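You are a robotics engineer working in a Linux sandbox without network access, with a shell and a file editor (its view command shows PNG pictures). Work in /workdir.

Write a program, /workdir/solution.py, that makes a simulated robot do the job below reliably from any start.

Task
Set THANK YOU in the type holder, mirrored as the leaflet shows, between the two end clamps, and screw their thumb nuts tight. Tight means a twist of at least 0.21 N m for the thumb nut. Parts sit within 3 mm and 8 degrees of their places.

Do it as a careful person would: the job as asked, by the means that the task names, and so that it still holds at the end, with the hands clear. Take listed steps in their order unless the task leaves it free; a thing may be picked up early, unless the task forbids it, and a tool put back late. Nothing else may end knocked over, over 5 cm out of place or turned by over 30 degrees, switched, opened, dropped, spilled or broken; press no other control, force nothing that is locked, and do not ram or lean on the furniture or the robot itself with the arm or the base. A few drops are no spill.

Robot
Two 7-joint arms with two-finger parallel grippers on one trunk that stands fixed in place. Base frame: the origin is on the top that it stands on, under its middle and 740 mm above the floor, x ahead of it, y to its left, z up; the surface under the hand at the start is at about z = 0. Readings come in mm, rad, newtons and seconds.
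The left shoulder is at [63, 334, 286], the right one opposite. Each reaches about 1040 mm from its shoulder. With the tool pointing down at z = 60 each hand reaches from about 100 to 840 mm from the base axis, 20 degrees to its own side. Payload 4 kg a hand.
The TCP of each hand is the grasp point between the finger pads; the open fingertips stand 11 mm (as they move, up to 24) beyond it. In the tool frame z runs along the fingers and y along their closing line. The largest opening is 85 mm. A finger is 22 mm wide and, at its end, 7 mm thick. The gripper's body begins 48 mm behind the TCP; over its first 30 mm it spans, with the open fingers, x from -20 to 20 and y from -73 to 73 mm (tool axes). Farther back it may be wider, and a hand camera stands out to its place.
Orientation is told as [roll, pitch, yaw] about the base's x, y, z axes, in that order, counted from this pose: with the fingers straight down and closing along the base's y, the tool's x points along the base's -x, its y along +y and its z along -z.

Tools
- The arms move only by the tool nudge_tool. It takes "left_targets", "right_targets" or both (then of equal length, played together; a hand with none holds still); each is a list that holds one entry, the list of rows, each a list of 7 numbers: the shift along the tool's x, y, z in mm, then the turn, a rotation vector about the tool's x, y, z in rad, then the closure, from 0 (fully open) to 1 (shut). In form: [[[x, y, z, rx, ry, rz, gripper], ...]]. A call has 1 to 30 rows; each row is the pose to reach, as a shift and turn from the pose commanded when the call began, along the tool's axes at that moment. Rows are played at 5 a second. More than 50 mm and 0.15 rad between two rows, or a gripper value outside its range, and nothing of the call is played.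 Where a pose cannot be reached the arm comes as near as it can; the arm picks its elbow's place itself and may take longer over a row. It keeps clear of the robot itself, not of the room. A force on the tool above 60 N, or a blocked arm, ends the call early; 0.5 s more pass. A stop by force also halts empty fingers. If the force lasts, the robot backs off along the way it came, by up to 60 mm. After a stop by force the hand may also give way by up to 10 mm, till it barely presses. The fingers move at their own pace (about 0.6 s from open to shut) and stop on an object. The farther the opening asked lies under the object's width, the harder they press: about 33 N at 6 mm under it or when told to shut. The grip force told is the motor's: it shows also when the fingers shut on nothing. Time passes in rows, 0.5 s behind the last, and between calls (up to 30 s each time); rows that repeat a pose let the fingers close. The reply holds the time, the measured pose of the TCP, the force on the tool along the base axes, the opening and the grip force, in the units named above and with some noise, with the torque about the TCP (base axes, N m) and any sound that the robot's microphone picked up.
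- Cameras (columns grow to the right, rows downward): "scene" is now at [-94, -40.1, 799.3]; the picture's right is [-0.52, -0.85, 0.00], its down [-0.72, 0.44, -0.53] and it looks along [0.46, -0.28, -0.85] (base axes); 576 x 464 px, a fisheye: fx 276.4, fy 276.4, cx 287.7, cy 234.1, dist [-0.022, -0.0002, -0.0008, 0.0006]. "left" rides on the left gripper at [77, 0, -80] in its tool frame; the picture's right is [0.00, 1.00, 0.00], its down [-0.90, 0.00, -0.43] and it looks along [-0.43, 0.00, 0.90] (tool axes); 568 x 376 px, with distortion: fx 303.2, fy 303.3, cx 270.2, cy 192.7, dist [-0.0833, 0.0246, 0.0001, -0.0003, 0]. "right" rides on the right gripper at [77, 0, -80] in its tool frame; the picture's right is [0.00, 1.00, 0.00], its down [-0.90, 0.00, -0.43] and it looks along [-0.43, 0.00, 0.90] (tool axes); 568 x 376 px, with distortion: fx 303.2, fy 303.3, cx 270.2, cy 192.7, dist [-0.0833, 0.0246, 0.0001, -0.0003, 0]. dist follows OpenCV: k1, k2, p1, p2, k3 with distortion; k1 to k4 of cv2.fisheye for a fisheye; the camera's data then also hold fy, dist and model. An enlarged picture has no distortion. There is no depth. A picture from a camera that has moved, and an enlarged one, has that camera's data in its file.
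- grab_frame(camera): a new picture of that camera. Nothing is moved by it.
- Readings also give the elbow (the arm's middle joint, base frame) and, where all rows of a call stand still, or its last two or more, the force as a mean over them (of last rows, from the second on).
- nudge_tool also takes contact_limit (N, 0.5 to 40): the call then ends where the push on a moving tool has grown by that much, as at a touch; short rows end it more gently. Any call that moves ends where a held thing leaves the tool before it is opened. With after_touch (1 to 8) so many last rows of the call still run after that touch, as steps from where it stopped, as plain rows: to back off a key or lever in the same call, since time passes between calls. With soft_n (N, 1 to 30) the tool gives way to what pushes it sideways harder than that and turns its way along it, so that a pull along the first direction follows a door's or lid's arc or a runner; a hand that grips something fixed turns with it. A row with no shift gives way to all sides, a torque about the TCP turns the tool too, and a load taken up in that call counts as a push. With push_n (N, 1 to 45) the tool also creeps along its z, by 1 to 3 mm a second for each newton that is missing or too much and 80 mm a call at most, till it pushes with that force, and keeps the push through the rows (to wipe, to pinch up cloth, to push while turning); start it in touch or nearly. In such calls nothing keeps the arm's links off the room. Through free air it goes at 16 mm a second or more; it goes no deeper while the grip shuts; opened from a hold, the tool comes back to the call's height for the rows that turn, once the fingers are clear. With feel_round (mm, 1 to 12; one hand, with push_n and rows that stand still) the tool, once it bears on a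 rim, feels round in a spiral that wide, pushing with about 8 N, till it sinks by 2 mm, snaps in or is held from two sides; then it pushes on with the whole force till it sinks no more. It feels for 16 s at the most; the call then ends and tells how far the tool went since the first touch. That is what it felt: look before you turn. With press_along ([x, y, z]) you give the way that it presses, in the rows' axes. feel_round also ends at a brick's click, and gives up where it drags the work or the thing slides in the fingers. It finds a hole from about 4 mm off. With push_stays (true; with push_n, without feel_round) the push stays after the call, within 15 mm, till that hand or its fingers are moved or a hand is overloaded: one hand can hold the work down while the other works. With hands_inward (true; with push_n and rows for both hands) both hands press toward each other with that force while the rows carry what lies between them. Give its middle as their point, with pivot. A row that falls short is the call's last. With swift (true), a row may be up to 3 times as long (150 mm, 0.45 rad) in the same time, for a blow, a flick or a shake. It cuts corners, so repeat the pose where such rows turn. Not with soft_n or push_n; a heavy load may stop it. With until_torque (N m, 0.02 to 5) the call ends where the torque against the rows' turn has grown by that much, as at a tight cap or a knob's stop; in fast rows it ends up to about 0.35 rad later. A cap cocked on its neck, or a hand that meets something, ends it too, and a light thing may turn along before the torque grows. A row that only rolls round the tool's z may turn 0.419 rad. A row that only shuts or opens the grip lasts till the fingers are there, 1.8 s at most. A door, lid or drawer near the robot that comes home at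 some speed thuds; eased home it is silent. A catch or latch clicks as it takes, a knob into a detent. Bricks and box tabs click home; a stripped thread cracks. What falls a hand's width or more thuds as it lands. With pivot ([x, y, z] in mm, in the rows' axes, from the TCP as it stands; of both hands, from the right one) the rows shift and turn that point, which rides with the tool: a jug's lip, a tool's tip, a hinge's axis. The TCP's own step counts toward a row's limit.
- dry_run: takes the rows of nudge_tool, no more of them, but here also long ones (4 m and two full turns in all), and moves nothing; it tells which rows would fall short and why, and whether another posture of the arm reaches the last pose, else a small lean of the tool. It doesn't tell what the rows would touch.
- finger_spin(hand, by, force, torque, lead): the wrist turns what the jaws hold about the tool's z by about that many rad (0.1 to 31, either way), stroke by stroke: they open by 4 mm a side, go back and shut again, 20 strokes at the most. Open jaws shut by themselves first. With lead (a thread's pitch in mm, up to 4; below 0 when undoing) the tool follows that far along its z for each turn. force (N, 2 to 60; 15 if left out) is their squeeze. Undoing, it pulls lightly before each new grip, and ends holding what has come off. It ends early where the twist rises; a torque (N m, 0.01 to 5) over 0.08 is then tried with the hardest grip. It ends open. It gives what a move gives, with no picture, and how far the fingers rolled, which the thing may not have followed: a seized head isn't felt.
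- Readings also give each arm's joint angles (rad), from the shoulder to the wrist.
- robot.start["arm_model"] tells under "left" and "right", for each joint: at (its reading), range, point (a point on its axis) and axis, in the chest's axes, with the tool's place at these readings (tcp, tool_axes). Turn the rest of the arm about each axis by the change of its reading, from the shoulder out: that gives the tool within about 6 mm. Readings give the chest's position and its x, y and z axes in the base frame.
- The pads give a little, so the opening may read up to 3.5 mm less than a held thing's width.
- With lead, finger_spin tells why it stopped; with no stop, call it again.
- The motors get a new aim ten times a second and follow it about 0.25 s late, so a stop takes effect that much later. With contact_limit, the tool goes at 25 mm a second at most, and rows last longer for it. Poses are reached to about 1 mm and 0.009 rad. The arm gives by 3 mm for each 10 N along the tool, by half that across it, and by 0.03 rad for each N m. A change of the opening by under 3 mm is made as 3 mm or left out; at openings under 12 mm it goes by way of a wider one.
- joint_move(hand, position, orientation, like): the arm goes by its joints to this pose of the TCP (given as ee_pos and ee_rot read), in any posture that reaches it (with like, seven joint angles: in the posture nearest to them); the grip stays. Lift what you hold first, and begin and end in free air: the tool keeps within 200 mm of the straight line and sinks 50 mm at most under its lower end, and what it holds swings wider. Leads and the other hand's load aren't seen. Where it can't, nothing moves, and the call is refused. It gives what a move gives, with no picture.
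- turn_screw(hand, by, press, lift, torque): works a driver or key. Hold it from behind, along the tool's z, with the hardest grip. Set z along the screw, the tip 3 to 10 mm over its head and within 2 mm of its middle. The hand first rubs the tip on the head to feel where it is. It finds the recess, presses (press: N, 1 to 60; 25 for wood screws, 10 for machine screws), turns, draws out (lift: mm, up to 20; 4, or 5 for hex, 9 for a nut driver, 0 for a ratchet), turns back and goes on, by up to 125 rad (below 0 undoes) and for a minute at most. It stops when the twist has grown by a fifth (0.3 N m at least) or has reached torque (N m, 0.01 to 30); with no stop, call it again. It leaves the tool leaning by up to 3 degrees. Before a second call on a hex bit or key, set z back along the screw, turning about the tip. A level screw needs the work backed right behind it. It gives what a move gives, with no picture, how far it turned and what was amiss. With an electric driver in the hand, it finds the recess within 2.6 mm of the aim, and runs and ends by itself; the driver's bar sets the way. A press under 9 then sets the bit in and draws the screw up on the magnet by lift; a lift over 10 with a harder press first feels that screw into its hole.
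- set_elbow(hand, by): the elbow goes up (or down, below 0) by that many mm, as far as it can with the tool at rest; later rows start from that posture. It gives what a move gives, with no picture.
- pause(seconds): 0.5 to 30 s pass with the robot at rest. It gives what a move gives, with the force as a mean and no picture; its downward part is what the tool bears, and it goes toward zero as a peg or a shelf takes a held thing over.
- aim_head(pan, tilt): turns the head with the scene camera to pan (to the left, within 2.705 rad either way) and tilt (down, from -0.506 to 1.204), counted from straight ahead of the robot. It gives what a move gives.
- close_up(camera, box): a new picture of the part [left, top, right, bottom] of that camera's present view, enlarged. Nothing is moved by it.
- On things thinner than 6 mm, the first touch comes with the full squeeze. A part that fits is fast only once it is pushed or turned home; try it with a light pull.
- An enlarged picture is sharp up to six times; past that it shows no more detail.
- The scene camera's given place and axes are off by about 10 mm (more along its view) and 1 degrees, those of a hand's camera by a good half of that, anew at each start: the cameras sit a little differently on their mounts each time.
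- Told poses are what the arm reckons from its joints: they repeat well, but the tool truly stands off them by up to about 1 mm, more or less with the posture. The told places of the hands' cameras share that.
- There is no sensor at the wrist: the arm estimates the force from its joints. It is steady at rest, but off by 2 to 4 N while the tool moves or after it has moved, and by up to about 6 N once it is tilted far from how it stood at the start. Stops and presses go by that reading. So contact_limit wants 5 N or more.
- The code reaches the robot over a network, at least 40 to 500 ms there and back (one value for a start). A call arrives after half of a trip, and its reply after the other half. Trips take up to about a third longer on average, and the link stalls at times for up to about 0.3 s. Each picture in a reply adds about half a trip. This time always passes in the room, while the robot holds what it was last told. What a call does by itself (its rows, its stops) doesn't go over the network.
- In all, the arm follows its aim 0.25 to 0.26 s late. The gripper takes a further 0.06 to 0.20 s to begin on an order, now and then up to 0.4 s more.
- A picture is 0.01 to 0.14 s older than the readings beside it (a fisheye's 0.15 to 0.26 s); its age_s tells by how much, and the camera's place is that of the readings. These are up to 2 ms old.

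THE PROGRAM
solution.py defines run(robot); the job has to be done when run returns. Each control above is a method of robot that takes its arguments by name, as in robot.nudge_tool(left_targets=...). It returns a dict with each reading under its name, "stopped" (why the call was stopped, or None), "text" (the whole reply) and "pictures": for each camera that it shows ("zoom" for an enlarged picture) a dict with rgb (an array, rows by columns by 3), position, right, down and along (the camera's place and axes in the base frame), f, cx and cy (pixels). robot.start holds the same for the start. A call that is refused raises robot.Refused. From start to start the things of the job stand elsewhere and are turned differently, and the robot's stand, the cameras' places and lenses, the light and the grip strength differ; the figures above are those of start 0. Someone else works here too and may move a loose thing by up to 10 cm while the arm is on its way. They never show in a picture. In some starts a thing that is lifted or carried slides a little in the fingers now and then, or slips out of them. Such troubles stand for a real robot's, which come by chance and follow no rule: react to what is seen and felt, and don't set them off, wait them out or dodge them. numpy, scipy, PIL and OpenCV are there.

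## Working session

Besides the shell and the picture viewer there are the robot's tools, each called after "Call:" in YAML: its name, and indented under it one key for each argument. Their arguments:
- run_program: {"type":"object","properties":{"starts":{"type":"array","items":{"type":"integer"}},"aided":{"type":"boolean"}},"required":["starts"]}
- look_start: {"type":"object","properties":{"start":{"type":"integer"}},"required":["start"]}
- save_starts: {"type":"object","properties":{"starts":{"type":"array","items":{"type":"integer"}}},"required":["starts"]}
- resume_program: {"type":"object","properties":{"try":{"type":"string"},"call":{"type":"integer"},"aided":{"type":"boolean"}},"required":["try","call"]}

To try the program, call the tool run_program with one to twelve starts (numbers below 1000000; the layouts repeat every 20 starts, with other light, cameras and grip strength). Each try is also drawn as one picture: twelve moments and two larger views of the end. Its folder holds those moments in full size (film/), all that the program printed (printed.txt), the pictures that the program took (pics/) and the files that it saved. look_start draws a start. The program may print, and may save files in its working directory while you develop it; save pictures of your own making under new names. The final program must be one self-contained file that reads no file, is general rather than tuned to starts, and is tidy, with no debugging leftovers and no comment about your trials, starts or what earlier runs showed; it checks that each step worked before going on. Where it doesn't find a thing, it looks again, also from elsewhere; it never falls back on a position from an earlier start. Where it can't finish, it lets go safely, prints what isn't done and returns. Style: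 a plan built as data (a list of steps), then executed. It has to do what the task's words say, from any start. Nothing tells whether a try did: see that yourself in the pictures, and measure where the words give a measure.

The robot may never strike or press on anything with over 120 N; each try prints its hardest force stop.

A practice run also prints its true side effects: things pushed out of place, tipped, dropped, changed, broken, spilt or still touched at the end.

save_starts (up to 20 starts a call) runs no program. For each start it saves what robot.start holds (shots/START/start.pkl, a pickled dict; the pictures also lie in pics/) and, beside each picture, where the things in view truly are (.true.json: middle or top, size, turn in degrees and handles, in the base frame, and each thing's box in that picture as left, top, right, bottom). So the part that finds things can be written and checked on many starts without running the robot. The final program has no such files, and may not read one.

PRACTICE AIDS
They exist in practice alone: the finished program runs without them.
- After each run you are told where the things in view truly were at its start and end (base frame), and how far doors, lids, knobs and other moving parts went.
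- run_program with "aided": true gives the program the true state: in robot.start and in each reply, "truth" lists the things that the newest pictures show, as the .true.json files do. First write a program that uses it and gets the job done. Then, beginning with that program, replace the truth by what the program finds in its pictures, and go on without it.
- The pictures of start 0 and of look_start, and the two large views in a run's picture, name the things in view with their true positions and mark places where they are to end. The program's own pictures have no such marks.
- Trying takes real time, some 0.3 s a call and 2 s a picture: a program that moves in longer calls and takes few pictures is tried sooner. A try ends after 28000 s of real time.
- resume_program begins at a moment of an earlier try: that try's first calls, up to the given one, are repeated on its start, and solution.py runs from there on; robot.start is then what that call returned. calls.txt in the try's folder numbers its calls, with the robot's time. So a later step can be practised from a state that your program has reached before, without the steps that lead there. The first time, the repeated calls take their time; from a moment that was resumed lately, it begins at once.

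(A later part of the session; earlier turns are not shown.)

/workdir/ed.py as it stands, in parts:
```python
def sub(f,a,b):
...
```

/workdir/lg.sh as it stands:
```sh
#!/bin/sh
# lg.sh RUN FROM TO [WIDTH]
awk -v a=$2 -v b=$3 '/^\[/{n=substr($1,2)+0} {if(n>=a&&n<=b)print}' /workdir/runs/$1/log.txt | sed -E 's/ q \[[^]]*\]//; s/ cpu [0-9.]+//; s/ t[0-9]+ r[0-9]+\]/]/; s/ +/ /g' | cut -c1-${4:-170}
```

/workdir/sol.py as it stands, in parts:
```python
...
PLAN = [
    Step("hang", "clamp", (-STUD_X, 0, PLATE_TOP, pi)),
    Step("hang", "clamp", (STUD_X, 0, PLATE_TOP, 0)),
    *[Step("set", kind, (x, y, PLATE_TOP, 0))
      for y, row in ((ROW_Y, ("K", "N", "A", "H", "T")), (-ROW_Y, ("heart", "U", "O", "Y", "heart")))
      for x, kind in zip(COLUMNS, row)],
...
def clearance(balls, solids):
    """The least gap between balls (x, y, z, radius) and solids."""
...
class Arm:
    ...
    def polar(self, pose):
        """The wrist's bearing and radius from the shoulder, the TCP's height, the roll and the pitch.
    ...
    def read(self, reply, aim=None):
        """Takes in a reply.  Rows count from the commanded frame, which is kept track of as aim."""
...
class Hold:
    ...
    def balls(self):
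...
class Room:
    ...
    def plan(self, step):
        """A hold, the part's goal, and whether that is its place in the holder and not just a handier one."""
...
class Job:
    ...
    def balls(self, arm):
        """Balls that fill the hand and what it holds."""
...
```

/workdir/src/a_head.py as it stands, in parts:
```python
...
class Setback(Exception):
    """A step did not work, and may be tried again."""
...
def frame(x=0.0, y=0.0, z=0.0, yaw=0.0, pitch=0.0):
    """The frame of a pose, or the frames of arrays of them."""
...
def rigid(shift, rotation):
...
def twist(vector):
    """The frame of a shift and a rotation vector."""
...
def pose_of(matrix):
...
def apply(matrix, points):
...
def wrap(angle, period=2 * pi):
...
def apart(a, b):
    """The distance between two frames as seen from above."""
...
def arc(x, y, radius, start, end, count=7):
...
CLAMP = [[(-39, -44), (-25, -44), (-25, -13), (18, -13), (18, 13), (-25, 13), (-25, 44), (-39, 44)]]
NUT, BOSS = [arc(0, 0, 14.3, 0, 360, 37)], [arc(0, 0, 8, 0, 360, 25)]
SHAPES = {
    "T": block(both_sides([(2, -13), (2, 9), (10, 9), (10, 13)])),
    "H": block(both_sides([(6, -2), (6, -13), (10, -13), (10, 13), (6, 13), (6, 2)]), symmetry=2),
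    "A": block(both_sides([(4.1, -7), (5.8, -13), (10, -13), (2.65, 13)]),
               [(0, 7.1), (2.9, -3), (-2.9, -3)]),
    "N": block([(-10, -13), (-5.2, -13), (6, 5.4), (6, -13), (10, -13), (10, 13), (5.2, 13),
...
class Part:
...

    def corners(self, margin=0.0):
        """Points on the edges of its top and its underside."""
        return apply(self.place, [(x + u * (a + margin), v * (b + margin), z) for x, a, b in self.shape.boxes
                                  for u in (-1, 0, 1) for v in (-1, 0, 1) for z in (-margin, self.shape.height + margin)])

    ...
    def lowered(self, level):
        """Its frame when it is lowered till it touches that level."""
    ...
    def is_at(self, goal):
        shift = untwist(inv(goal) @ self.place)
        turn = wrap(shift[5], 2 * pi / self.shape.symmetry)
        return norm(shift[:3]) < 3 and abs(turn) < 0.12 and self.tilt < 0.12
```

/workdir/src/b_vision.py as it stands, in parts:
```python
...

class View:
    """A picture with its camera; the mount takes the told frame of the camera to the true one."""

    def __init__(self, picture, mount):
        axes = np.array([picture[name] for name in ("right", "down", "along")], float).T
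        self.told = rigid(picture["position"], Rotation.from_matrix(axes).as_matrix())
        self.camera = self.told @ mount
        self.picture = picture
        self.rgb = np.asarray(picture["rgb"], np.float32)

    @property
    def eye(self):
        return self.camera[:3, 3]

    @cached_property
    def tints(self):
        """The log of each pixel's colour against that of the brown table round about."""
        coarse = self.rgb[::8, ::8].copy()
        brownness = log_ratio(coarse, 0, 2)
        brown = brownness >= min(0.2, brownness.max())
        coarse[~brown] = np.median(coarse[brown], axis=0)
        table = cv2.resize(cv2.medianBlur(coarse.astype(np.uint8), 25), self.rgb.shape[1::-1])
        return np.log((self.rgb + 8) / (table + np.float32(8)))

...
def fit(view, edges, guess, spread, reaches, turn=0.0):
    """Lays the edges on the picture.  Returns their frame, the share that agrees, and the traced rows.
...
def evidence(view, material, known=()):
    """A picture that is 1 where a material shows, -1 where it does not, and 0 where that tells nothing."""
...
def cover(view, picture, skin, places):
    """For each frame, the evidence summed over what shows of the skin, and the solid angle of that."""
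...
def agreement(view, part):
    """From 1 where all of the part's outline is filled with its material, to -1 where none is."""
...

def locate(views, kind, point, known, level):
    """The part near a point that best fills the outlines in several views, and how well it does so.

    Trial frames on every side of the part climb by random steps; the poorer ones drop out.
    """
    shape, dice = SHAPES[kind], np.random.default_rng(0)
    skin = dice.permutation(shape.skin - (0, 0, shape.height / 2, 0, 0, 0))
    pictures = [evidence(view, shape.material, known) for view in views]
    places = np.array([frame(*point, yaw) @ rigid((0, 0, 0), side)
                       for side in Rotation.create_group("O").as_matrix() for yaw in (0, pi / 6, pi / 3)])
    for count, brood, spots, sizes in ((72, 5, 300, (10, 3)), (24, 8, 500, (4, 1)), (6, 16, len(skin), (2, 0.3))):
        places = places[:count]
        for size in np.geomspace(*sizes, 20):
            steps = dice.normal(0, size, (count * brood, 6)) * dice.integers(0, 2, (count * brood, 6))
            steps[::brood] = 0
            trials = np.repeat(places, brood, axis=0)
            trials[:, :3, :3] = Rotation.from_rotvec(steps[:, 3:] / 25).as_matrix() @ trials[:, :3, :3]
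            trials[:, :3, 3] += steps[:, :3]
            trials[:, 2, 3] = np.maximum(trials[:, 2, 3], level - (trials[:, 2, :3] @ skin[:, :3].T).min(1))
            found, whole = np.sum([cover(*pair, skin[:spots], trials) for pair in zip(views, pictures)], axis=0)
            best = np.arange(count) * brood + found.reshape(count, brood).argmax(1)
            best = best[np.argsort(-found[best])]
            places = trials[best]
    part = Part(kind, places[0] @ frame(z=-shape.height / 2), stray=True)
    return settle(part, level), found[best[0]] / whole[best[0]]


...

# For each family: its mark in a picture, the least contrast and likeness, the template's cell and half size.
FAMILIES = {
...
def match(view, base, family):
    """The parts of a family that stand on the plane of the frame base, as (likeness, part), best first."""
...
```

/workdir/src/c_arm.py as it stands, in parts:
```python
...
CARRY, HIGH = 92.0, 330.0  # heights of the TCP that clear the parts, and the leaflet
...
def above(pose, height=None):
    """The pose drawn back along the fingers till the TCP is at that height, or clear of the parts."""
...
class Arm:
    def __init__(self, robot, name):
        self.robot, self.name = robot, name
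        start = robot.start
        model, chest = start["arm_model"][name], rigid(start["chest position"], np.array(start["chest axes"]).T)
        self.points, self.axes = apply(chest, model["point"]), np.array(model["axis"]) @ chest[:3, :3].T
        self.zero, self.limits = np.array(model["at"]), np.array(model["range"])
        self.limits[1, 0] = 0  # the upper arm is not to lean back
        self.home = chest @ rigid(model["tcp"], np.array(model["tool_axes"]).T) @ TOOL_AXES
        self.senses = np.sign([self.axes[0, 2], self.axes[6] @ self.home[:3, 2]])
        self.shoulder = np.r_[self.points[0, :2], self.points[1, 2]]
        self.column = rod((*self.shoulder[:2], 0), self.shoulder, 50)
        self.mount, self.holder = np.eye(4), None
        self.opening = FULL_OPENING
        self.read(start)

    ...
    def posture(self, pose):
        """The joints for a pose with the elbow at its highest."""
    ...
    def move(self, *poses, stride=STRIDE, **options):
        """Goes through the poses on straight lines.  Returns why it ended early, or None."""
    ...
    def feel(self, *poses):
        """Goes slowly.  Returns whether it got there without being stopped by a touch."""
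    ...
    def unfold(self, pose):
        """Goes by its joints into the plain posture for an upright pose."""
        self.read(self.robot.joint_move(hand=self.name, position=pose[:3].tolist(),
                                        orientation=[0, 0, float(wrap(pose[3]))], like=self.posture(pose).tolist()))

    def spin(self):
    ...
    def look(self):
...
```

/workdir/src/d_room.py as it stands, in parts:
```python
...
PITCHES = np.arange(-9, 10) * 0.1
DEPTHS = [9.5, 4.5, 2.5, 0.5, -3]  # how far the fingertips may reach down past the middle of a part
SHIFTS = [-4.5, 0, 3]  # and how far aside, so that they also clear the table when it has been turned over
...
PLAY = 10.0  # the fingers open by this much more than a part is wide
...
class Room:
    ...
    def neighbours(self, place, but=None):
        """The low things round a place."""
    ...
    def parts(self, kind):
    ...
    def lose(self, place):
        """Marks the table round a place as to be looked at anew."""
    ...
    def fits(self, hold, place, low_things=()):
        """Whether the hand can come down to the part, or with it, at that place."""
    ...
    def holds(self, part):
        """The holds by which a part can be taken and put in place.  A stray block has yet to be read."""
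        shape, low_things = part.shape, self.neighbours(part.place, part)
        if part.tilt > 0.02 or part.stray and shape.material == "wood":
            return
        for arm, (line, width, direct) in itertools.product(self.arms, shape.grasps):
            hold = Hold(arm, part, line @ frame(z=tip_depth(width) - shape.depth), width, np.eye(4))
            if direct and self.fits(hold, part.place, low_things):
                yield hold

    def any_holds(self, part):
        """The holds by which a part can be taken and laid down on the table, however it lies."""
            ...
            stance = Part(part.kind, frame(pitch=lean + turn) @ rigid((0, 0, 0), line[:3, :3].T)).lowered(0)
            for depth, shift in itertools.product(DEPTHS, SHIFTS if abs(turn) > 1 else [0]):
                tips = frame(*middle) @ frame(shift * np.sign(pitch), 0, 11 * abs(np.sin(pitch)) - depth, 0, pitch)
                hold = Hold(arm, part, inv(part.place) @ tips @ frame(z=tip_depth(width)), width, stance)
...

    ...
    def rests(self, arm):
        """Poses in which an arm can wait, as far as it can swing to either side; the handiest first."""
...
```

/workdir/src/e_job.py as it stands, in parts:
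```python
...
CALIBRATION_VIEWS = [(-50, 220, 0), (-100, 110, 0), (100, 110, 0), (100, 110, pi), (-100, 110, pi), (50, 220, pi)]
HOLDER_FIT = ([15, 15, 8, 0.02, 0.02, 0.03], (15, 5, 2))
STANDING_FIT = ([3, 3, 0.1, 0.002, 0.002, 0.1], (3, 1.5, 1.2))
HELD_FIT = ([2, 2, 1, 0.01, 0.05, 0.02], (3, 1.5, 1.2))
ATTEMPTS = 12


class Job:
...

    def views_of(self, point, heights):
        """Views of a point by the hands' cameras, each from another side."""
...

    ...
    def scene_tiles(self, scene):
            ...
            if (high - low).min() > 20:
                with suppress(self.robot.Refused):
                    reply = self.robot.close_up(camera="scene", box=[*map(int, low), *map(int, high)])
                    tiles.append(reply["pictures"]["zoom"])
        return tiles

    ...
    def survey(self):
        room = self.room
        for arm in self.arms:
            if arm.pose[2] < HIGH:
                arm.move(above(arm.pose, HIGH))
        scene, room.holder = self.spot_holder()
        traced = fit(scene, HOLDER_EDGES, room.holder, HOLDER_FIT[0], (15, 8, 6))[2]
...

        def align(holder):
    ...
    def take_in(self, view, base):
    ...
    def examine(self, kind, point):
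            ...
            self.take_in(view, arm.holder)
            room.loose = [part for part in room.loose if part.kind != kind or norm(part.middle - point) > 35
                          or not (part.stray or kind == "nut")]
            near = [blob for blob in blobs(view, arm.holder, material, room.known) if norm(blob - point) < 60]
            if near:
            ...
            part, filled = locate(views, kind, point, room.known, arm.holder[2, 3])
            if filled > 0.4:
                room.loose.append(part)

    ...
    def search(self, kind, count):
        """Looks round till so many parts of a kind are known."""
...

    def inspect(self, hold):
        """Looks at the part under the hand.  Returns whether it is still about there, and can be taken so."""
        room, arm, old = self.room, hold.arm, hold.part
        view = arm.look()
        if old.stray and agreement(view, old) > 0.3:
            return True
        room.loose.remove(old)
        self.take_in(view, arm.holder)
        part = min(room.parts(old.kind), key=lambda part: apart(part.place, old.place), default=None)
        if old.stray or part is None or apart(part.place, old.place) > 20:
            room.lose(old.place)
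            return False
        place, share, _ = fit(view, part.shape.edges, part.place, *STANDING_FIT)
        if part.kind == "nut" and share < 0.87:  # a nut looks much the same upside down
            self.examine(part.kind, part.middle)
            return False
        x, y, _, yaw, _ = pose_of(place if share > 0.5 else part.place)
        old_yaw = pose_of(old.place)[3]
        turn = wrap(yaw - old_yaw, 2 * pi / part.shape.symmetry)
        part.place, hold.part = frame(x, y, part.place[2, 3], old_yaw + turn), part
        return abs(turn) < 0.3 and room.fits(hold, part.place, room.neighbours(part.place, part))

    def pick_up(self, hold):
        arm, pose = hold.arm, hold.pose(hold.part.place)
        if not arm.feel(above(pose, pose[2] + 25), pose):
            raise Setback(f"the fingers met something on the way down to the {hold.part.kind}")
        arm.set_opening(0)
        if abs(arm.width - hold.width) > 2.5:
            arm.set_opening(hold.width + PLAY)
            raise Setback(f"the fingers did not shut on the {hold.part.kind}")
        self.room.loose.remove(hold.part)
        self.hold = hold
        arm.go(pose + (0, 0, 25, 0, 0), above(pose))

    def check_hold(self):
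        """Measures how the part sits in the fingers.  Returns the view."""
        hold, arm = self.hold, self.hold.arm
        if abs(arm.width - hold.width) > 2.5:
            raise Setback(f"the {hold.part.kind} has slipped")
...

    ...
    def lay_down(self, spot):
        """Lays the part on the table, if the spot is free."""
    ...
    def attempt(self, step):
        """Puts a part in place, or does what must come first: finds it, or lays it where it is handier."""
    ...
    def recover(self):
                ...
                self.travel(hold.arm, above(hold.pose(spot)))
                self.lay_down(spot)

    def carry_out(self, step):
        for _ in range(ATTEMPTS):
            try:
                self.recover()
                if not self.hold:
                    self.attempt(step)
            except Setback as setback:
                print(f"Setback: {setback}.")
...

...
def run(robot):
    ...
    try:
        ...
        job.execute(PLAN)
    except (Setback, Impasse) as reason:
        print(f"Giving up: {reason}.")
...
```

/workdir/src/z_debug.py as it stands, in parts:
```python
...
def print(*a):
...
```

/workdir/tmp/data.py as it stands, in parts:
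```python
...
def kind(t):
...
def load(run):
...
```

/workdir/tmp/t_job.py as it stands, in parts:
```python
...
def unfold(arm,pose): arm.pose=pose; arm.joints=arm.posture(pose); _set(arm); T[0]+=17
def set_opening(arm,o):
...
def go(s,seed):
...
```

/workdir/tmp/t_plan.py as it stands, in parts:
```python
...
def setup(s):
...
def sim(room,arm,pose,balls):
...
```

```bash
cd /workdir && export OMP_NUM_THREADS=1; cat > tmp/t_u.py <<'E'
import sys; sys.path.insert(0,'/workdir/tmp')
from data import *
for n,cam,v,H,T in load('019_start22'):
    if n<125:
        print(n,cam,[(kind(t),np.round(t['centre']).astype(int).tolist(),t['tilt']) for t in T if kind(t) in('U','clamp')])
E
python3 tmp/t_u.py | tail -12;  ./lg.sh 019_start22 104 117 130; python3 pv.py 2 019_start22:109,112,121,122
```

```text
65 right [('U', [330, -494, 14], 0), ('clamp', [239, 266, 5], 0), ('clamp', [237, -493, 5], 0)]
68 right [('U', [330, -494, 14], 0), ('clamp', [239, 266, 5], 0), ('clamp', [237, -493, 5], 0)]
80 right [('U', [330, -494, 14], 0), ('clamp', [328, 108, 5], 0), ('clamp', [237, -493, 5], 0)]
84 right [('U', [330, -494, 14], 0), ('clamp', [328, 108, 5], 0), ('clamp', [237, -493, 5], 0)]
90 right [('U', [330, -494, 14], 0), ('clamp', [250, 140, 76], 0), ('clamp', [237, -493, 5], 0)]
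96 right [('U', [330, -494, 14], 0), ('clamp', [250, 140, 5], 0), ('clamp', [237, -493, 5], 0)]
102 right [('U', [330, -494, 14], 0), ('clamp', [323, -62, 71], 0), ('clamp', [237, -493, 5], 0)]
106 right [('U', [330, -494, 14], 0), ('clamp', [324, -61, 17], 0), ('clamp', [237, -493, 5], 0)]
109 right [('U', [330, -494, 14], 0), ('clamp', [324, -61, 17], 0), ('clamp', [237, -493, 5], 0)]
112 right [('U', [330, -494, 14], 0), ('clamp', [324, -61, 17], 0), ('clamp', [237, -493, 5], 0)]
121 right [('U', [353, -521, 12], 90), ('clamp', [324, -61, 17], 0), ('clamp', [310, -483, 5], 0)]
124 right [('U', [353, -521, 12], 90), ('clamp', [324, -61, 17], 0), ('clamp', [310, -483, 5], 0)]
[104] nudge r 1 [323.8, -50.1, 38.2] [0.002, 0.002, -1.573] F [0.7, 0.5, 1.0] w 36.4 1.5 
[105] nudge r 2 [323.6, -50.2, 92.4] [0.004, 0.003, -1.573] F [0.7, -0.7, 1.9] w 36.4 2.2 
[106] fit share 0.73 n 102 d [ 0.33 0.28 -0.04 0. -0.04 -0.05] at [323.47 -50.39 12.08 1.57]
Done: hang the clamp at x -100, y 0.
[106] plan hang the clamp at x 100, y 0: right RELOC pick [ 239.31 -469.46 22.09 2.51 -0.2 ] put [ 373.77 -402. 22.02 2.82 -0.2 ]
[108] nudge r 16 [250.1, -477.4, 92.0] [-0.002, -0.2, 2.511] F [0.8, 1.6, 0.6] w 67.6 4.0 
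[109] notice clamp[245, -505, -54] | A H K N O T U Y clamp heart heart nut nut unseen 276
[109] plan hang the clamp at x 100, y 0: right RELOC pick [ 246.59 -506.53 26.78 2.2 -0.1 ] put [ 373.82 -393.08 26.78 1.77 -0.1 ]
[111] nudge r 3 [250.3, -512.2, 92.9] [0.001, -0.1, 2.194] F [-0.3, 0.0, 0.4] w 36.4 2.6 
[112] notice U[329, -497, 135] clamp[245, -505, -54] | A H K N O T U Y clamp heart heart nut nut unseen 277
[112] fit share 0.88 n 108 d [-2.68 -0.44 -0.05 0.02 -0.14 0.5 ] at [ 243.27 -502.7 -0.37 -0.93]
[113] nudge r 18 {'contact_limit': 14} [244.0, -505.0, 27.1] [0.004, -0.101, 2.206] F [-0.7, 0.0, 1.5] w 36.4 4.1 
[114] nudge r 1 [244.6, -505.0, 27.4] [0.002, -0.101, 2.206] F [-0.2, 0.4, 1.4] w 26.0 1.5 
[115] nudge r 2 [248.9, -509.5, 92.2] [0.0, -0.098, 2.208] F [1.2, 1.5, -1.5] w 26.0 2.1 
[116] nudge r 4 [375.0, -399.2, 91.6] [0.005, -0.101, 1.768] F [0.6, 0.5, -0.1] w 51.6 2.8 
[117] nudge r 1 [375.0, -399.0, 91.5] [0.003, -0.103, 1.768] F [0.3, 0.4, 0.0] w 0.0 2.9 
[117] TESTDROP
Setback: test.
```

View /workdir/tmp/m.png

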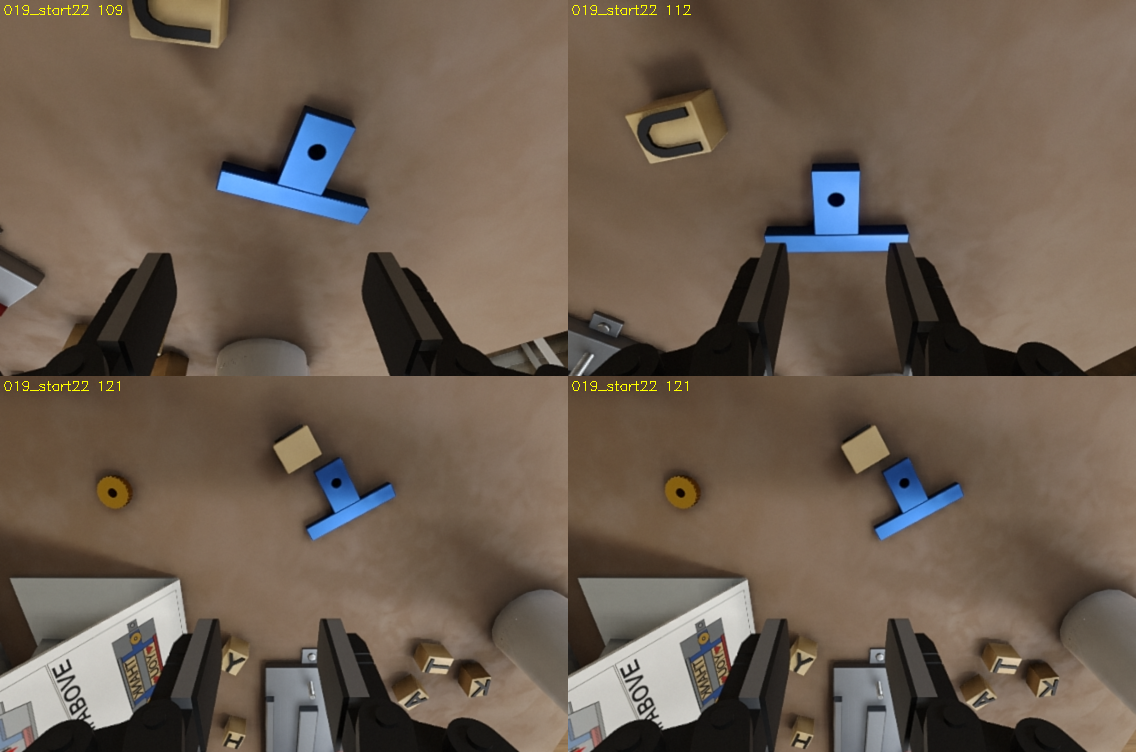

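```bash
cd /workdir && export OMP_NUM_THREADS=1; cp -r src tmp/src_019b; python3 - <<'E'
from ed import sub
s=open('src/b_vision.py').read()
a=s.index('def locate('); b=s.index('# For each family')
new='''def fill(views, pictures, shape, point, level, tilting):
    """The frame near a point in which a shape covers the most evidence, with that sum and its share.

    Trial frames on every side of the shape climb by random steps; the poorer ones drop out.
    """
    dice = np.random.default_rng(0)
    skin = dice.permutation(shape.skin - (0, 0, shape.height / 2, 0, 0, 0))
    places = np.array([frame(*point, yaw) @ rigid((0, 0, 0), side)
                       for side in Rotation.create_group("O").as_matrix() for yaw in (0, pi / 6, pi / 3)])
    for count, brood, spots, sizes in ((72, 5, 300, (10, 3)), (24, 8, 500, (4, 1)), (6, 16, len(skin), (2, 0.3))):
        places = places[:count]
        for size in np.geomspace(*sizes, 20):
            steps = dice.normal(0, size, (count * brood, 6)) * dice.integers(0, 2, (count * brood, 6))
            steps[::brood] = 0
            turns = Rotation.from_rotvec(steps[:, 3:] * (tilting, tilting, 1) / 25).as_matrix()
            trials = np.repeat(places, brood, axis=0)
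            trials[:, :3, :3] = turns @ trials[:, :3, :3]
            trials[:, :3, 3] += steps[:, :3]
            trials[:, 2, 3] = np.maximum(trials[:, 2, 3], level - (trials[:, 2, :3] @ skin[:, :3].T).min(1))
            found, whole = np.sum([cover(*pair, skin[:spots], trials) for pair in zip(views, pictures)], axis=0)
            best = np.arange(count) * brood + found.reshape(count, brood).argmax(1)
            best = best[np.argsort(-found[best])]
            places = trials[best]
    return places[0] @ frame(z=-shape.height / 2), found[best[0]], found[best[0]] / whole[best[0]]


def locate(views, kind, point, known, level):
    """The part near a point that best fills the outlines in several views, and the share that it fills.

    It counts as lying flat unless it plainly leans.  If so, one of the lines for gripping it is levelled.
    """
    shape = SHAPES[kind]
    pictures = [evidence(view, shape.material, known) for view in views]
    flat, leaning = (fill(views, pictures, shape, point, level, tilting) for tilting in (False, True))
    place, _, share = flat if flat[1] > 0.93 * leaning[1] else leaning
    if kind == "clamp" and place[2, 2] < 0:  # both its sides are alike
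        place = place @ twist((0, 0, shape.height, pi, 0, 0))
    if kind == "nut" and abs(place[2, 2]) > 0.9:  # only the edges of its top tell which way up it is
        disc = frame(*apply(place, (0, 0, DISC)))
        upright = np.median([fit(view, shape.edges, disc @ frame(z=-DISC), *STANDING_FIT)[1] for view in views])
        place = disc @ frame(pitch=pi * (upright < UPRIGHT_SHARE)) @ frame(z=-DISC)
    line = min((line for line, _, _ in shape.grasps), key=lambda line: abs((place @ line)[2, 1]))
    part = Part(kind, frame(*pose_of(place @ line)) @ inv(line), stray=True)
    if part.corners()[:, 2].min() < level + 3:
        part.place = part.lowered(level)
    return part, share


'''
open('src/b_vision.py','w').write(s[:a]+new+s[b:])
sub('e_job.py','''HOLDER_FIT = ([15, 15, 8, 0.02, 0.02, 0.03], (15, 5, 2))
STANDING_FIT = ([3, 3, 0.1, 0.002, 0.002, 0.1], (3, 1.5, 1.2))
HELD_FIT = ([2, 2, 1, 0.01, 0.05, 0.02], (3, 1.5, 1.2))
''','')
sub('b_vision.py','''class View:''','''# How far a guess may be off along and about its axes, and how far from it edges are sought, pass by pass.
HOLDER_FIT = ([15, 15, 8, 0.02, 0.02, 0.03], (15, 5, 2))
STANDING_FIT = ([3, 3, 0.1, 0.002, 0.002, 0.1], (3, 1.5, 1.2))
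HELD_FIT = ([2, 2, 1, 0.01, 0.05, 0.02], (3, 1.5, 1.2))
UPRIGHT_SHARE = 0.87  # less of a nut's edges agree if it is upside down


class View:''')
sub('a_head.py','''NUT, BOSS = [arc(0, 0, 14.3, 0, 360, 37)], [arc(0, 0, 8, 0, 360, 25)]
''','''NUT, BOSS = [arc(0, 0, 14.3, 0, 360, 37)], [arc(0, 0, 8, 0, 360, 25)]
DISC = 9.0  # the height of the middle of a nut's disc, which stands on its boss
''')
E
./build.sh; cat > tmp/t_loc.py <<'E'
import sys,re; sys.path.insert(0,'/workdir/tmp')
from data import *
import time
def run(name):
    L=open(f'/workdir/runs/{name}/log.txt').read().split('\n'); D=list(load(name)); st=None; seen=[]
    for l in L:
        m=re.match(r'\[(\d+) ',l)
        if not m: continue
        n=int(m[1])
        if ' EXAMINE ' in l: st=n
        m=re.search(r'locate (\w+) (\d) views seed \[([^\]]*)\]',l)
        if m:
            k=m[1]; seed=np.array(m[3].split(),float)
            if any(norm(seed-s)<8 for s in seen): continue
            seen.append(seed)
            V=[d for d in D if st<d[0]<=n and d[1]!='scene']; H=V[-1][3]
            T={(t['name'],round(t['centre'][0]/5),round(t['centre'][1]/5)):t for d in V for t in (d[4] or [])}.values()
            if not T: continue
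            t=min(T,key=lambda t:norm(np.array(t['centre'])-seed))
            known=[Part(kind(u),frame(*u['centre'],np.radians(u['yaw']))@frame(z=-SHAPES[kind(u)].height/2)) for u in T if u is not t and kind(u) in SHAPES and kind(u)!='clamp' and u['tilt']<5]
            views=[d[2] for d in V]; sh=SHAPES[k]
            rec=[]; f0=sol.fill
            def f(*a): rec.append(f0(*a)); return rec[-1]
            sol.fill=f; t0=time.time(); p,s=locate(views,k,seed,known,H[2,3]); sol.fill=f0
            tl=lambda m:np.degrees(np.arccos(np.clip(m[2,2],-1,1)))
            ex=''
            if k=='nut': ex=np.array([fit(v,sh.edges,frame(*apply(rec[0][0],(0,0,9)))@frame(z=-9),*STANDING_FIT)[1] for v in views])
            print(name[-2:],n,k,f"true tilt {t['tilt']} | flat {tl(rec[0][0]):.0f} free {tl(rec[1][0]):.0f} ratio {rec[0][1]/rec[1][1]:.3f} -> {tl(p.place):.0f} d {p.middle-t['centre']-(0,0,H[2,3])} share {s:.2f} {time.time()-t0:.0f}s",ex,flush=True)
for a in sys.argv[1:]: run(a)
E
(python3 tmp/t_loc.py 019_start2{0,1,2,3} > tmp/o1 2>&1 & python3 tmp/t_loc.py 019_start2{4,5,6,7,8,9} 019_start3{0,1} > tmp/o2 2>&1; wait); cat tmp/o1 tmp/o2
```

```text
20 92 clamp true tilt 4 | flat 180 free 177 ratio 0.986 -> 0 d [-4.36  9.47  0.09] share 0.93 18s 
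20 193 A true tilt 90 | flat 90 free 90 ratio 1.000 -> 90 d [-0.46  0.06  0.  ] share 0.90 13s 
21 197 A true tilt 34 | flat 0 free 34 ratio 0.580 -> 34 d [-0.17  0.05  0.03] share 0.62 14s 
21 248 A true tilt 0 | flat 0 free 16 ratio 1.073 -> 15 d [172.01 -61.69  -9.14] share -0.49 13s 
22 208 A true tilt 147 | flat 180 free 149 ratio 0.919 -> 149 d [-0.34  1.3  -0.55] share 0.80 15s 
22 298 nut true tilt 180 | flat 180 free 178 ratio 1.004 -> 0 d [-0.12 -1.05 -0.  ] share 0.75 13s [0.83 0.94 0.94 1.  ]
22 330 nut true tilt 180 | flat 180 free 178 ratio 1.002 -> 0 d [-0.08  0.69 -0.  ] share 0.57 12s [0.96 0.81 0.88 0.96]
22 444 nut true tilt 180 | flat 180 free 178 ratio 0.999 -> 180 d [0.23 0.79 0.  ] share 0.52 13s [1.   0.94 0.76 0.78]
22 485 nut true tilt 180 | flat 180 free 149 ratio 0.880 -> 150 d [1.26 1.86 1.7 ] share 0.49 11s [1.   0.89 0.79 0.69]
23 240 nut true tilt 0 | flat 180 free 164 ratio 0.966 -> 0 d [ 1.02 -1.31  0.  ] share 0.58 13s [1. 1. 1. 1.]
25 144 K true tilt 62 | flat 90 free 64 ratio 0.864 -> 64 d [-1.78  0.    0.18] share 0.76 14s 
25 209 N true tilt 90 | flat 90 free 90 ratio 1.001 -> 90 d [-1.38 -0.28  0.  ] share 0.84 15s 
26 97 clamp true tilt 14 | flat 180 free 166 ratio 0.920 -> 14 d [-10.1    2.25  -2.22] share 0.92 16s 
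26 256 A true tilt 90 | flat 90 free 95 ratio 0.990 -> 90 d [-0.03 -0.56  0.  ] share 0.87 14s 
26 329 nut true tilt 180 | flat 180 free 173 ratio 0.998 -> 0 d [ 0.6 -0.2 -0. ] share 0.62 12s [0.85 0.9  0.9  1.  ]
26 423 nut true tilt 180 | flat 180 free 178 ratio 1.004 -> 0 d [ 1.38 -1.12  0.  ] share 0.57 13s [0.94 0.9  0.99 1.  ]
27 140 K true tilt 180 | flat 180 free 174 ratio 0.995 -> 180 d [-0.5  -0.61  0.3 ] share 0.93 16s 
27 241 N true tilt 90 | flat 90 free 92 ratio 0.992 -> 90 d [-0.35  1.68  0.35] share 0.82 14s 
27 259 N true tilt 90 | flat 90 free 96 ratio 1.001 -> 90 d [0.09 1.52 0.55] share 0.85 14s 
27 320 A true tilt 90 | flat 90 free 95 ratio 0.993 -> 90 d [-0.79 -0.47 -0.  ] share 0.91 14s 
27 397 nut true tilt 180 | flat 180 free 178 ratio 1.003 -> 0 d [-0.26 -0.37 -0.  ] share 0.75 12s [1.   0.96 0.97 1.  ]
28 224 nut true tilt 180 | flat 180 free 164 ratio 0.988 -> 0 d [-0.32  1.02 -0.  ] share 0.72 9s [0.96 0.9  1.  ]
29 83 clamp true tilt 0 | flat 180 free 178 ratio 0.998 -> 0 d [-0.62 10.37 -0.04] share 0.96 16s 
29 187 N true tilt 90 | flat 90 free 91 ratio 1.002 -> 90 d [ 0.47 -0.11 -0.  ] share 0.88 14s 
29 279 A true tilt 0 | flat 0 free 3 ratio 0.979 -> 0 d [1.78 0.22 1.26] share 0.57 14s 
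29 366 nut true tilt 180 | flat 180 free 177 ratio 1.002 -> 0 d [ 0.64  0.46 -0.  ] share 0.55 13s [0.78 0.89 0.97 1.  ]
29 402 nut true tilt 90 | flat 90 free 91 ratio 0.999 -> 90 d [ 0.23  1.   -0.  ] share 0.65 12s [0.49 0.42 0.53 0.53]
31 151 clamp true tilt 0 | flat 0 free 1 ratio 0.999 -> 0 d [-6.96 -6.65  0.02] share 0.96 18s 
```

```bash
cd /workdir && export OMP_NUM_THREADS=1; python3 - <<'E'
from ed import sub
sub('b_vision.py','''    place, _, share = flat if flat[1] > 0.93 * leaning[1] else leaning
''','''    place, _, share = flat if flat[1] > 0.95 * leaning[1] else leaning
''')
sub('b_vision.py','''    if kind == "nut" and abs(place[2, 2]) > 0.9:  # only the edges of its top tell which way up it is
        disc = frame(*apply(place, (0, 0, DISC)))
        upright = np.median([fit(view, shape.edges, disc @ frame(z=-DISC), *STANDING_FIT)[1] for view in views])
        place = disc @ frame(pitch=pi * (upright < UPRIGHT_SHARE)) @ frame(z=-DISC)
''','''    if kind == "nut" and abs(place[2, 2]) > 0.8:  # only a close view tells which way up it is
        place = frame(*apply(place, (0, 0, DISC))) @ frame(z=-DISC)
''')
sub('b_vision.py','''    part = Part(kind, frame(*pose_of(place @ line)) @ inv(line), stray=True)
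    if part.corners()[:, 2].min() < level + 3:
        part.place = part.lowered(level)
    return part, share
''','''    return stray(kind, frame(*pose_of(place @ line)) @ inv(line), level), share
''')
sub('b_vision.py','''UPRIGHT_SHARE = 0.87  # less of a nut's edges agree if it is upside down
''','')
sub('a_head.py','''        return norm(shift[:3]) < 3 and abs(turn) < 0.12 and self.tilt < 0.12
''','''        return norm(shift[:3]) < 3 and abs(turn) < 0.12 and self.tilt < 0.12


def stray(kind, place, level):
    """A stray part.  If it is close to the table's level, it is taken to lie there."""
    part = Part(kind, place, stray=True)
    if part.corners()[:, 2].min() < level + 5:
        part.place = part.lowered(level)
    return part
''')
sub('c_arm.py','''        self.limits[1, 0] = 0  # the upper arm is not to lean back
''','''        self.limits[[1, 5], 0] = 0, 0.15  # neither the upper arm nor the wrist is to bend backward
''')
sub('c_arm.py','''        self.read(self.robot.joint_move(hand=self.name, position=pose[:3].tolist(),
                                        orientation=[0, 0, float(wrap(pose[3]))], like=self.posture(pose).tolist()))
''','''        with suppress(self.robot.Refused):
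            self.read(self.robot.joint_move(hand=self.name, position=pose[:3].tolist(),
                                            orientation=[0, 0, float(wrap(pose[3]))], like=self.posture(pose).tolist()))
''')
sub('d_room.py','''DEPTHS = [9.5, 4.5, 2.5, 0.5, -3]''','''DEPTHS = [9.5, 4.5, 3.5, 2.5, 0.8, -3]''')
sub('d_room.py','''            for depth, shift in itertools.product(DEPTHS, SHIFTS if abs(turn) > 1 else [0]):
''','''            plain = [(depth, 0) for depth in DEPTHS if depth <= part.shape.depth]
            for depth, shift in itertools.product(DEPTHS, SHIFTS) if abs(turn) > 1 else plain:
''')
sub('e_job.py','''        for arm in self.arms:
            if arm.joints[1] < 0:
                arm.unfold(next((pose for pose in room.rests(arm) if pose[2] >= HIGH), arm.pose))
        align(''','''        self.unfold()
        align(''')
sub('e_job.py','''    def views_of(self, point, heights):''','''    def unfold(self):
        """Brings an arm that is bent backward into the plain posture."""
        for arm in self.arms:
            if arm.joints[[1, 5]].min() < 0:
                arm.move(above(arm.pose, max(arm.pose[2], HIGH)))
                arm.unfold(next((pose for pose in self.room.rests(arm) if pose[2] >= HIGH), arm.pose))

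    def views_of(self, point, heights):''')
sub('e_job.py','''            room.loose = [part for part in room.loose if part.kind != kind or norm(part.middle - point) > 35
                          or not (part.stray or kind == "nut")]
''','''            room.loose = [part for part in room.loose
                          if not (part.stray and part.kind == kind and norm(part.middle - point) < 35)]
''')
sub('e_job.py','''            if filled > 0.4:
''','''            if filled > 0.35:
''')
s=open('src/e_job.py').read()
a=s.index('    def inspect('); b=s.index('    def check_hold(')
new='''    def inspect(self, hold):
        """Looks at the part under the hand.  Returns whether it is still about there, and can be taken so."""
        room, arm, old = self.room, hold.arm, hold.part
        view, part = arm.look(), old
        if not (old.stray and agreement(view, old) > 0.3):
            room.loose.remove(old)
            self.take_in(view, arm.holder)
            part = min(room.parts(old.kind), key=lambda part: apart(part.place, old.place), default=None)
            if old.stray or part is None or apart(part.place, old.place) > 20:
                room.lose(old.place)
                return False
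        elif not old.is_plain:
            return True
        place, share, _ = fit(view, part.shape.edges, part.place, *STANDING_FIT)
        if part.kind == "nut" and share < UPRIGHT_SHARE:
            room.loose.remove(part)
            room.loose.append(stray(part.kind, part.place @ frame(z=2 * DISC, pitch=pi), arm.holder[2, 3]))
            return False
        x, y, _, yaw, _ = pose_of(place if share > 0.5 else part.place)
        old_yaw = pose_of(old.place)[3]
        turn = wrap(yaw - old_yaw, 2 * pi / part.shape.symmetry)
        part.place, hold.part = frame(x, y, part.place[2, 3], old_yaw + turn), part
        return abs(turn) < 0.3 and room.fits(hold, part.place, room.neighbours(part.place, part))

    def pick_up(self, hold):
        room, arm, pose = self.room, hold.arm, hold.pose(hold.part.place)
        room.loose.remove(hold.part)
        if arm.feel(above(pose, pose[2] + 25), pose):
            arm.set_opening(0)
        if abs(arm.width - hold.width) > 2.5:
            arm.set_opening(hold.width + PLAY)
            room.barred.append((arm, above(pose)))
            room.lose(hold.part.place)
            raise Setback(f"the fingers did not get hold of the {hold.part.kind}")
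        self.hold = hold
        arm.go(pose + (0, 0, 25, 0, 0), above(pose))

'''
open('src/e_job.py','w').write(s[:a]+new+s[b:])
sub('a_head.py','''    def corners(self, margin=0.0):''','''    @property
    def is_plain(self):
        """Whether it stands upright and its kind is sure.  A stray block has yet to be read."""
        return self.tilt < 0.02 and not (self.stray and self.shape.material == "wood")

    def corners(self, margin=0.0):''')
sub('d_room.py','''        """The holds by which a part can be taken and put in place.  A stray block has yet to be read."""
        shape, low_things = part.shape, self.neighbours(part.place, part)
        if part.tilt > 0.02 or part.stray and shape.material == "wood":
            return
''','''        """The holds by which a part can be taken and put in place."""
        if not part.is_plain:
            return
        shape, low_things = part.shape, self.neighbours(part.place, part)
''')
sub('e_job.py','''ATTEMPTS = 12
''','''UPRIGHT_SHARE = 0.82  # fewer of a nut's edges agree with a close view if it lies upside down
ATTEMPTS = 20
''')
sub('e_job.py','''                self.lay_down(spot)

    def carry_out''','''                self.lay_down(spot)
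        else:
            self.unfold()

    def carry_out''')
sub('e_job.py','''                    self.attempt(step)
            except Setback as setback:''','''                    self.attempt(step)
            except (Setback, self.robot.Refused) as setback:''')
sub('e_job.py','''    except (Setback, Impasse) as reason:''','''    except (Setback, Impasse, robot.Refused) as reason:''')
E
./build.sh; cat tmp/t_right.py tmp/t_job.py
```

```text
"""planner only: tipped parts at random places -> number of moves"""
import sys; sys.path.insert(0,'/workdir/tmp')
from t_plan import *
g=np.random.default_rng(int(sys.argv[1]))
for s in map(int,sys.argv[2:]):
  for trial in range(3):
    arms,room=setup(s)
    for a in arms: a.pose=np.r_[a.pose[:2],330,a.polar(a.pose)[0]+pi,0]; a.joints=a.posture(a.pose)
    step=PLAN[g.choice([2,3,4,5,6,12,12])]
    old=room.parts(step.kind)
    if not old: continue
    room.loose=[p for p in room.loose if p.kind!=step.kind]
    while True:
        xy=old[0].place[:2,3]+(room.holder[:2,3]-old[0].place[:2,3])*g.uniform(0,1)+g.normal(0,30,2)
        R=[(pi/2,0,0),(0,pi/2,0),(pi,0,0)][g.integers(3)]
        p=Part(step.kind,frame(*xy,0,g.uniform(0,7))@twist((0,0,0,*R)),stray=True); p.place=p.lowered(0); p=settle(p,0)
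        if clearance(np.c_[p.corners(),np.zeros(18)],room.neighbours(p.place)+room.obstacles)>0: break
    room.loose.append(p); out=[]; t0=time.time(); first=f'{step.kind} {np.round(apply(inv(room.holder),p.middle))} tilt {p.tilt:.1f}'
    for k in range(6):
        pl=room.plan(step)
        if pl is None: out.append('NONE'); break
        hold,goal,final=pl; pick,put=hold.pose(hold.part.place),hold.pose(goal)
        out.append(f'{hold.arm.name[0]}:{hold.part.kind}:{pick[4]:.1f}>{put[4]:.1f}'+('F' if final else ''))
        a=sim(room,hold.arm,above(pick),hold.balls()); b=a and sim(room,hold.arm,above(put),hold.balls())
        if not b: out.append('STUCK'); continue
        hold.part.place=goal; hold.part.stray=goal[2,2]<0.9
        if final: break
    print(s,first,*out,f'cpu {time.time()-t0:.0f}',flush=True)
"""kinematic dry run of the whole Job logic with true perception"""
import sys; sys.path.insert(0,'/workdir/tmp')
from t_plan import *
T=[0]; LOG=[]
def _set(arm):
    arm.hand=arm.aim=frame(*arm.pose); arm.pose=arm.unwound(arm.aim,arm.senses[1]*arm.joints[6])
def play(arm,path,**o):
    for F in frame(*np.array(path).T):
        for _ in range(3): arm.joints,_=arm.toward(arm.joints,F,True)
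    T[0]+=len(path)/5+.8; arm.pose=np.array(path[-1]); _set(arm)
    g=min(clearance(np.c_[np.array([s.place[:3,3] for s in a.solids()]),[s.radius for s in a.solids()]],b.solids()) for a,b in (arm.both,arm.both[::-1]))
    if g<5: print('   ARMS CLOSE',round(g))
def would_pass(arm,path): return arm.spare(arm.follow(arm.joints,np.array(path),True)[0]).min()>0
def raise_elbow(arm):
    q=arm.posture(arm.pose); T[0]+=1.5
    if arm.spare(q).min()>0: arm.joints=q
def unfold(arm,pose): arm.pose=pose; arm.joints=arm.posture(pose); _set(arm); T[0]+=17
def set_opening(arm,o):
    arm.opening=o; arm.width=o if o else arm.job.want; T[0]+=1.5
Arm.play,Arm.would_pass,Arm.raise_elbow,Arm.unfold,Arm.set_opening=play,would_pass,raise_elbow,unfold,set_opening
Arm.spin=lambda arm: True
class V: picture=1
Arm.look=lambda arm: V
class J(Job):
    def inspect(s,hold): s.want=hold.width; return True
    def check_hold(s): pass
    def check_stand(s,l): pass
    def take_in(s,*a): pass
    def hang(s,step,goal,depth=2.5): s.lower(goal,(0,0)); s.let_go()
    def verify(s,arm,step,goal): s.lift(arm); s.room.placed[step]=Part(step.kind,goal)
    def examine(s,*a): print("   examine")
    def search(s,kind,n): pass
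def go(s,seed):
    arms,room=setup(s); T[0]=0; t0=time.time()
    if seed: shuffle(room,seed*100+s)
    j=J.__new__(J); j.arms=arms; j.room=room; j.hold=None
    for a in arms: a.both=arms; a.job=j
    sol.fit=lambda *a:(None,1,None); sol.trace=lambda *a:None; sol.calibrate=lambda *a:(np.eye(4),room.holder,0); sol.View=lambda *a:V
    print('START',s,'rests',[len(list(room.rests(a))) for a in arms])
    try:
        j.get_ready() if hasattr(j,'get_ready') else [(a.pose[2]<HIGH and a.move(above(a.pose,HIGH)), a.joints[1]<0 and a.unfold(next(p for p in room.rests(a) if p[2]>=330))) for a in arms]
        next(j.views_of(room.holder[:3,3],[HIGH]))
        n={a:len(j.calibrate_hand(a)) for a in sorted(arms,key=lambda a:apart(a.hand,room.holder))}
    except Setback as e: print('survey',e); return
    room.arms=[a for a in arms if n[a]]
    for step in PLAN:
        try: room.parts(step.kind) and j.carry_out(step)
        except Impasse: print("FAILED",step,[pose_of(p.place) for p in room.parts(step.kind)]); break
    j.finish()
    print('  views',[n[a] for a in arms],'t',round(T[0]),'cpu',round(time.time()-t0),'end z',[round(a.pose[2]) for a in arms]); sys.stdout.flush()
sol.print=lambda *a: None if a[0].startswith('Done') else print('   ',*a)
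if __name__=='__main__':
    for s in sys.argv[2:]: go(int(s),int(sys.argv[1]))
```

```bash
cd /workdir && export OMP_NUM_THREADS=1; sed -i 's/; p=settle(p,0)//' tmp/t_right.py; cat tmp/t_plan.py | head -40; cat > tmp/t_foot.py <<'E'
"""planner only: parts close to the leaflet's foot"""
import sys; sys.path.insert(0,'/workdir/tmp')
from t_plan import *
g=np.random.default_rng(int(sys.argv[1]))
for s in map(int,sys.argv[2:]):
  for trial in range(3):
    arms,room=setup(s)
    for a in arms: a.pose=np.r_[a.pose[:2],330,a.polar(a.pose)[0]+pi,0]; a.joints=a.posture(a.pose)
    step=PLAN[g.choice([2,3,12,12])]
    room.loose=[p for p in room.loose if p.kind!=step.kind]
    leaf=room.furniture[1].place@frame(0,-155,-125)
    while True:
        d=g.uniform(15,60); xy=apply(leaf,(g.uniform(-200,200),-d,0))[:2]
        R=[(0,0,0),(pi/2,0,0),(0,pi/2,0),(pi,0,0)][g.integers(4)]
        p=Part(step.kind,frame(*xy,0,g.uniform(0,7))@twist((0,0,0,*R)),stray=any(R)); p.place=p.lowered(0)
        if clearance(np.c_[p.corners(),np.zeros(18)],room.neighbours(p.place))>0: break
    room.loose.append(p); out=[]; t0=time.time(); first=f'{step.kind} d {d:.0f} {np.round(p.middle)} tilt {p.tilt:.1f}'
    for k in range(6):
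        pl=room.plan(step)
        if pl is None: out.append('NONE'); break
        hold,goal,final=pl; pick,put=hold.pose(hold.part.place),hold.pose(goal)
        out.append(f'{hold.arm.name[0]}:{hold.part.kind}:{pick[4]:.1f}>{put[4]:.1f}'+('F' if final else ''))
        a=sim(room,hold.arm,above(pick),hold.balls()); b=a and sim(room,hold.arm,above(put),hold.balls())
        if not b: out.append('STUCK'); continue
        hold.part.place=goal; hold.part.stray=goal[2,2]<0.9
        if final: break
    print(s,first,*out,f'cpu {time.time()-t0:.0f}',flush=True)
E
(timeout 500 python3 tmp/t_foot.py 1 0 1 2 3 4 > tmp/o1 2>&1 & timeout 500 python3 tmp/t_foot.py 2 5 6 7 8 9 > tmp/o2 2>&1; wait); cat tmp/o1 tmp/o2
```

```text
import sys,json,time,pickle; sys.path.insert(0,'/workdir')
from sol import *
import sol
np.set_printoptions(suppress=True,linewidth=200,precision=2)
M,HH=pickle.load(open('tmp/scene_mounts.pkl','rb'))
def kind(t):
    n=t['name'].split(); return n[1].upper() if n[0]=='letter' else 'heart' if n[0]=='heart' else n[-1]
def truth(s):
    T={}
    for cam in ('scene','left','right'):
        for t in json.load(open(f'shots/{s}/pics/000_{cam}.true.json'))['things']:
            T[(t['name'],tuple(t['centre']))]=t
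    return list(T.values())
class R: pass
def setup(s):
    r=R(); r.start=pickle.load(open(f'shots/{s}/start.pkl','rb'))
    arms=[Arm(r,n) for n in ('left','right')]; room=Room(arms); room.holder=HH[s]
    for a in arms: a.holder=HH[s]
    room.furnish([View(r.start['pictures']['scene'],twist(M[s]))])
    for t in truth(s):
        if t['name']!='leaflet':
            pl=frame(*t['centre'][:2],0,np.radians(t['yaw']))
            if kind(t)=='clamp': pl=pl@frame(10.5)
            room.loose.append(Part(kind(t),pl))
    return arms,room
def sim(room,arm,pose,balls):
    path=room.way(arm,arm.pose,pose,balls)
    if path is None: return None
    n=len(path); fresh=False; k=0
    while len(path):
        ok=room.easy(arm,arm.joints,path[:ROWS],elbow_free=True); c=len(ok) if ok.all() else np.argmin(ok)
        if c==0 and fresh: print('STUCK',arm.name,path[0]); return None
        for T in frame(*path[:c].T):
            for _ in range(2): arm.joints,_=arm.toward(arm.joints,T,True)
        if c: arm.pose=path[c-1]
        path=path[c:]; fresh=False
        if not ok.all() or abs(arm.joints[2])>.45: arm.joints=arm.posture(arm.pose); sim.resets+=1; fresh=True; k+=1
    return round(n/5,1),k
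sim.resets=0
def shuffle(room,seed):
0 N d 58 [307.  35.  12.] tilt 1.6 l:N:0.0>0.0 r:N:-0.7>0.9 r:N:-0.0>-0.0F cpu 6
0 K d 34 [ 506. -135.   16.] tilt 1.6 NONE cpu 1
0 nut d 16 [ 488. -119.   14.] tilt 1.6 l:T:-0.0>-0.0 l:K:-0.0>-0.0 NONE cpu 9
1 nut d 50 [414.   2.  14.] tilt 1.6 l:nut:0.0>-0.0 r:nut:-0.7>0.9 r:nut:-0.0>-0.0F cpu 6
1 nut d 49 [420.  -2.  14.] tilt 1.6 l:nut:-0.0>0.0 l:nut:-0.7>0.9 l:nut:-0.0>-0.0F cpu 5
1 N d 58 [ 432. -169.   16.] tilt 1.6 l:N:0.0>0.0 r:N:-0.7>0.9 r:N:-0.0>-0.0F cpu 4
2 nut d 22 [ 459. -372.   14.] tilt 1.6 NONE cpu 1
2 nut d 17 [ 452. -192.   14.] tilt 1.6 r:H:-0.0>-0.0 NONE cpu 3
2 N d 49 [439. -46.  12.] tilt 1.6 NONE cpu 1
3 K d 50 [457. 381.  12.] tilt 1.6 NONE cpu 1
3 N d 19 [492. 126.  14.] tilt 0.0 NONE cpu 1
STUCK right [408.97 227.29 134.99   3.91   0.67]
STUCK right [408.97 227.29 134.99   3.91   0.67]
STUCK right [408.97 227.29 134.99   3.91   0.67]
STUCK right [408.97 227.29 134.99   3.91   0.67]
STUCK right [408.97 227.29 134.99   3.91   0.67]
STUCK right [408.97 227.29 134.99   3.91   0.67]
3 nut d 36 [461. 357.   7.] tilt 3.1 r:nut:0.8>-0.8 STUCK r:nut:0.8>-0.8 STUCK r:nut:0.8>-0.8 STUCK r:nut:0.8>-0.8 STUCK r:nut:0.8>-0.8 STUCK r:nut:0.8>-0.8 STUCK cpu 30
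4 nut d 47 [ 591. -229.   14.] tilt 1.6 r:nut:0.0>0.0 r:nut:0.8>-0.8 l:nut:-0.0>-0.0F cpu 4
4 N d 44 [ 588. -225.   14.] tilt 0.0 r:N:-0.0>-0.0F cpu 0
4 nut d 37 [ 618. -245.    7.] tilt 0.0 NONE cpu 2
5 nut d 28 [356. -34.  14.] tilt 1.6 r:U:-0.0>-0.0 r:A:-0.0>-0.0 NONE cpu 8
5 N d 48 [529. 168.  12.] tilt 1.6 l:N:-0.0>-0.0 l:N:-0.7>0.9 l:N:-0.0>-0.0F cpu 5
5 nut d 45 [418.  51.  14.] tilt 1.6 r:nut:0.0>0.0 l:nut:-0.7>0.9 l:nut:-0.0>-0.0F cpu 4
6 nut d 45 [417. -53.  14.] tilt 1.6 l:nut:-0.1>-0.1 r:nut:-0.7>0.9 r:nut:-0.0>-0.0F cpu 13
6 nut d 31 [463. -76.  14.] tilt 1.6 NONE cpu 1
6 nut d 29 [ 571. -192.    7.] tilt 0.0 NONE cpu 2
7 N d 20 [609. 222.  14.] tilt 3.1 NONE cpu 1
7 K d 46 [352.  52.  12.] tilt 1.6 r:K:0.7>-0.9 r:K:-0.0>-0.0F cpu 1
7 nut d 38 [449. 116.  14.] tilt 1.6 l:nut:-0.7>0.9 l:nut:-0.0>-0.0F cpu 2
8 nut d 55 [384. -36.   7.] tilt 0.0 l:nut:-0.0>-0.0F cpu 1
8 nut d 46 [312.  47.   7.] tilt 3.1 l:nut:-0.7>0.9 r:nut:-0.7>0.9 r:nut:-0.0>-0.0F cpu 8
8 nut d 20 [238. 150.  14.] tilt 1.6 r:heart:0.1>0.1 NONE cpu 4
9 nut d 55 [ 517. -291.   14.] tilt 1.6 r:nut:-0.0>0.0 r:nut:-0.7>0.9 r:nut:-0.0>-0.0F cpu 3
9 N d 42 [ 505. -255.   14.] tilt 3.1 l:N:0.7>-0.9 l:N:0.0>-0.0 r:N:0.7>-0.9 l:N:-0.0>-0.0F cpu 11
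9 N d 23 [361. -70.  14.] tilt 3.1 NONE cpu 1
```

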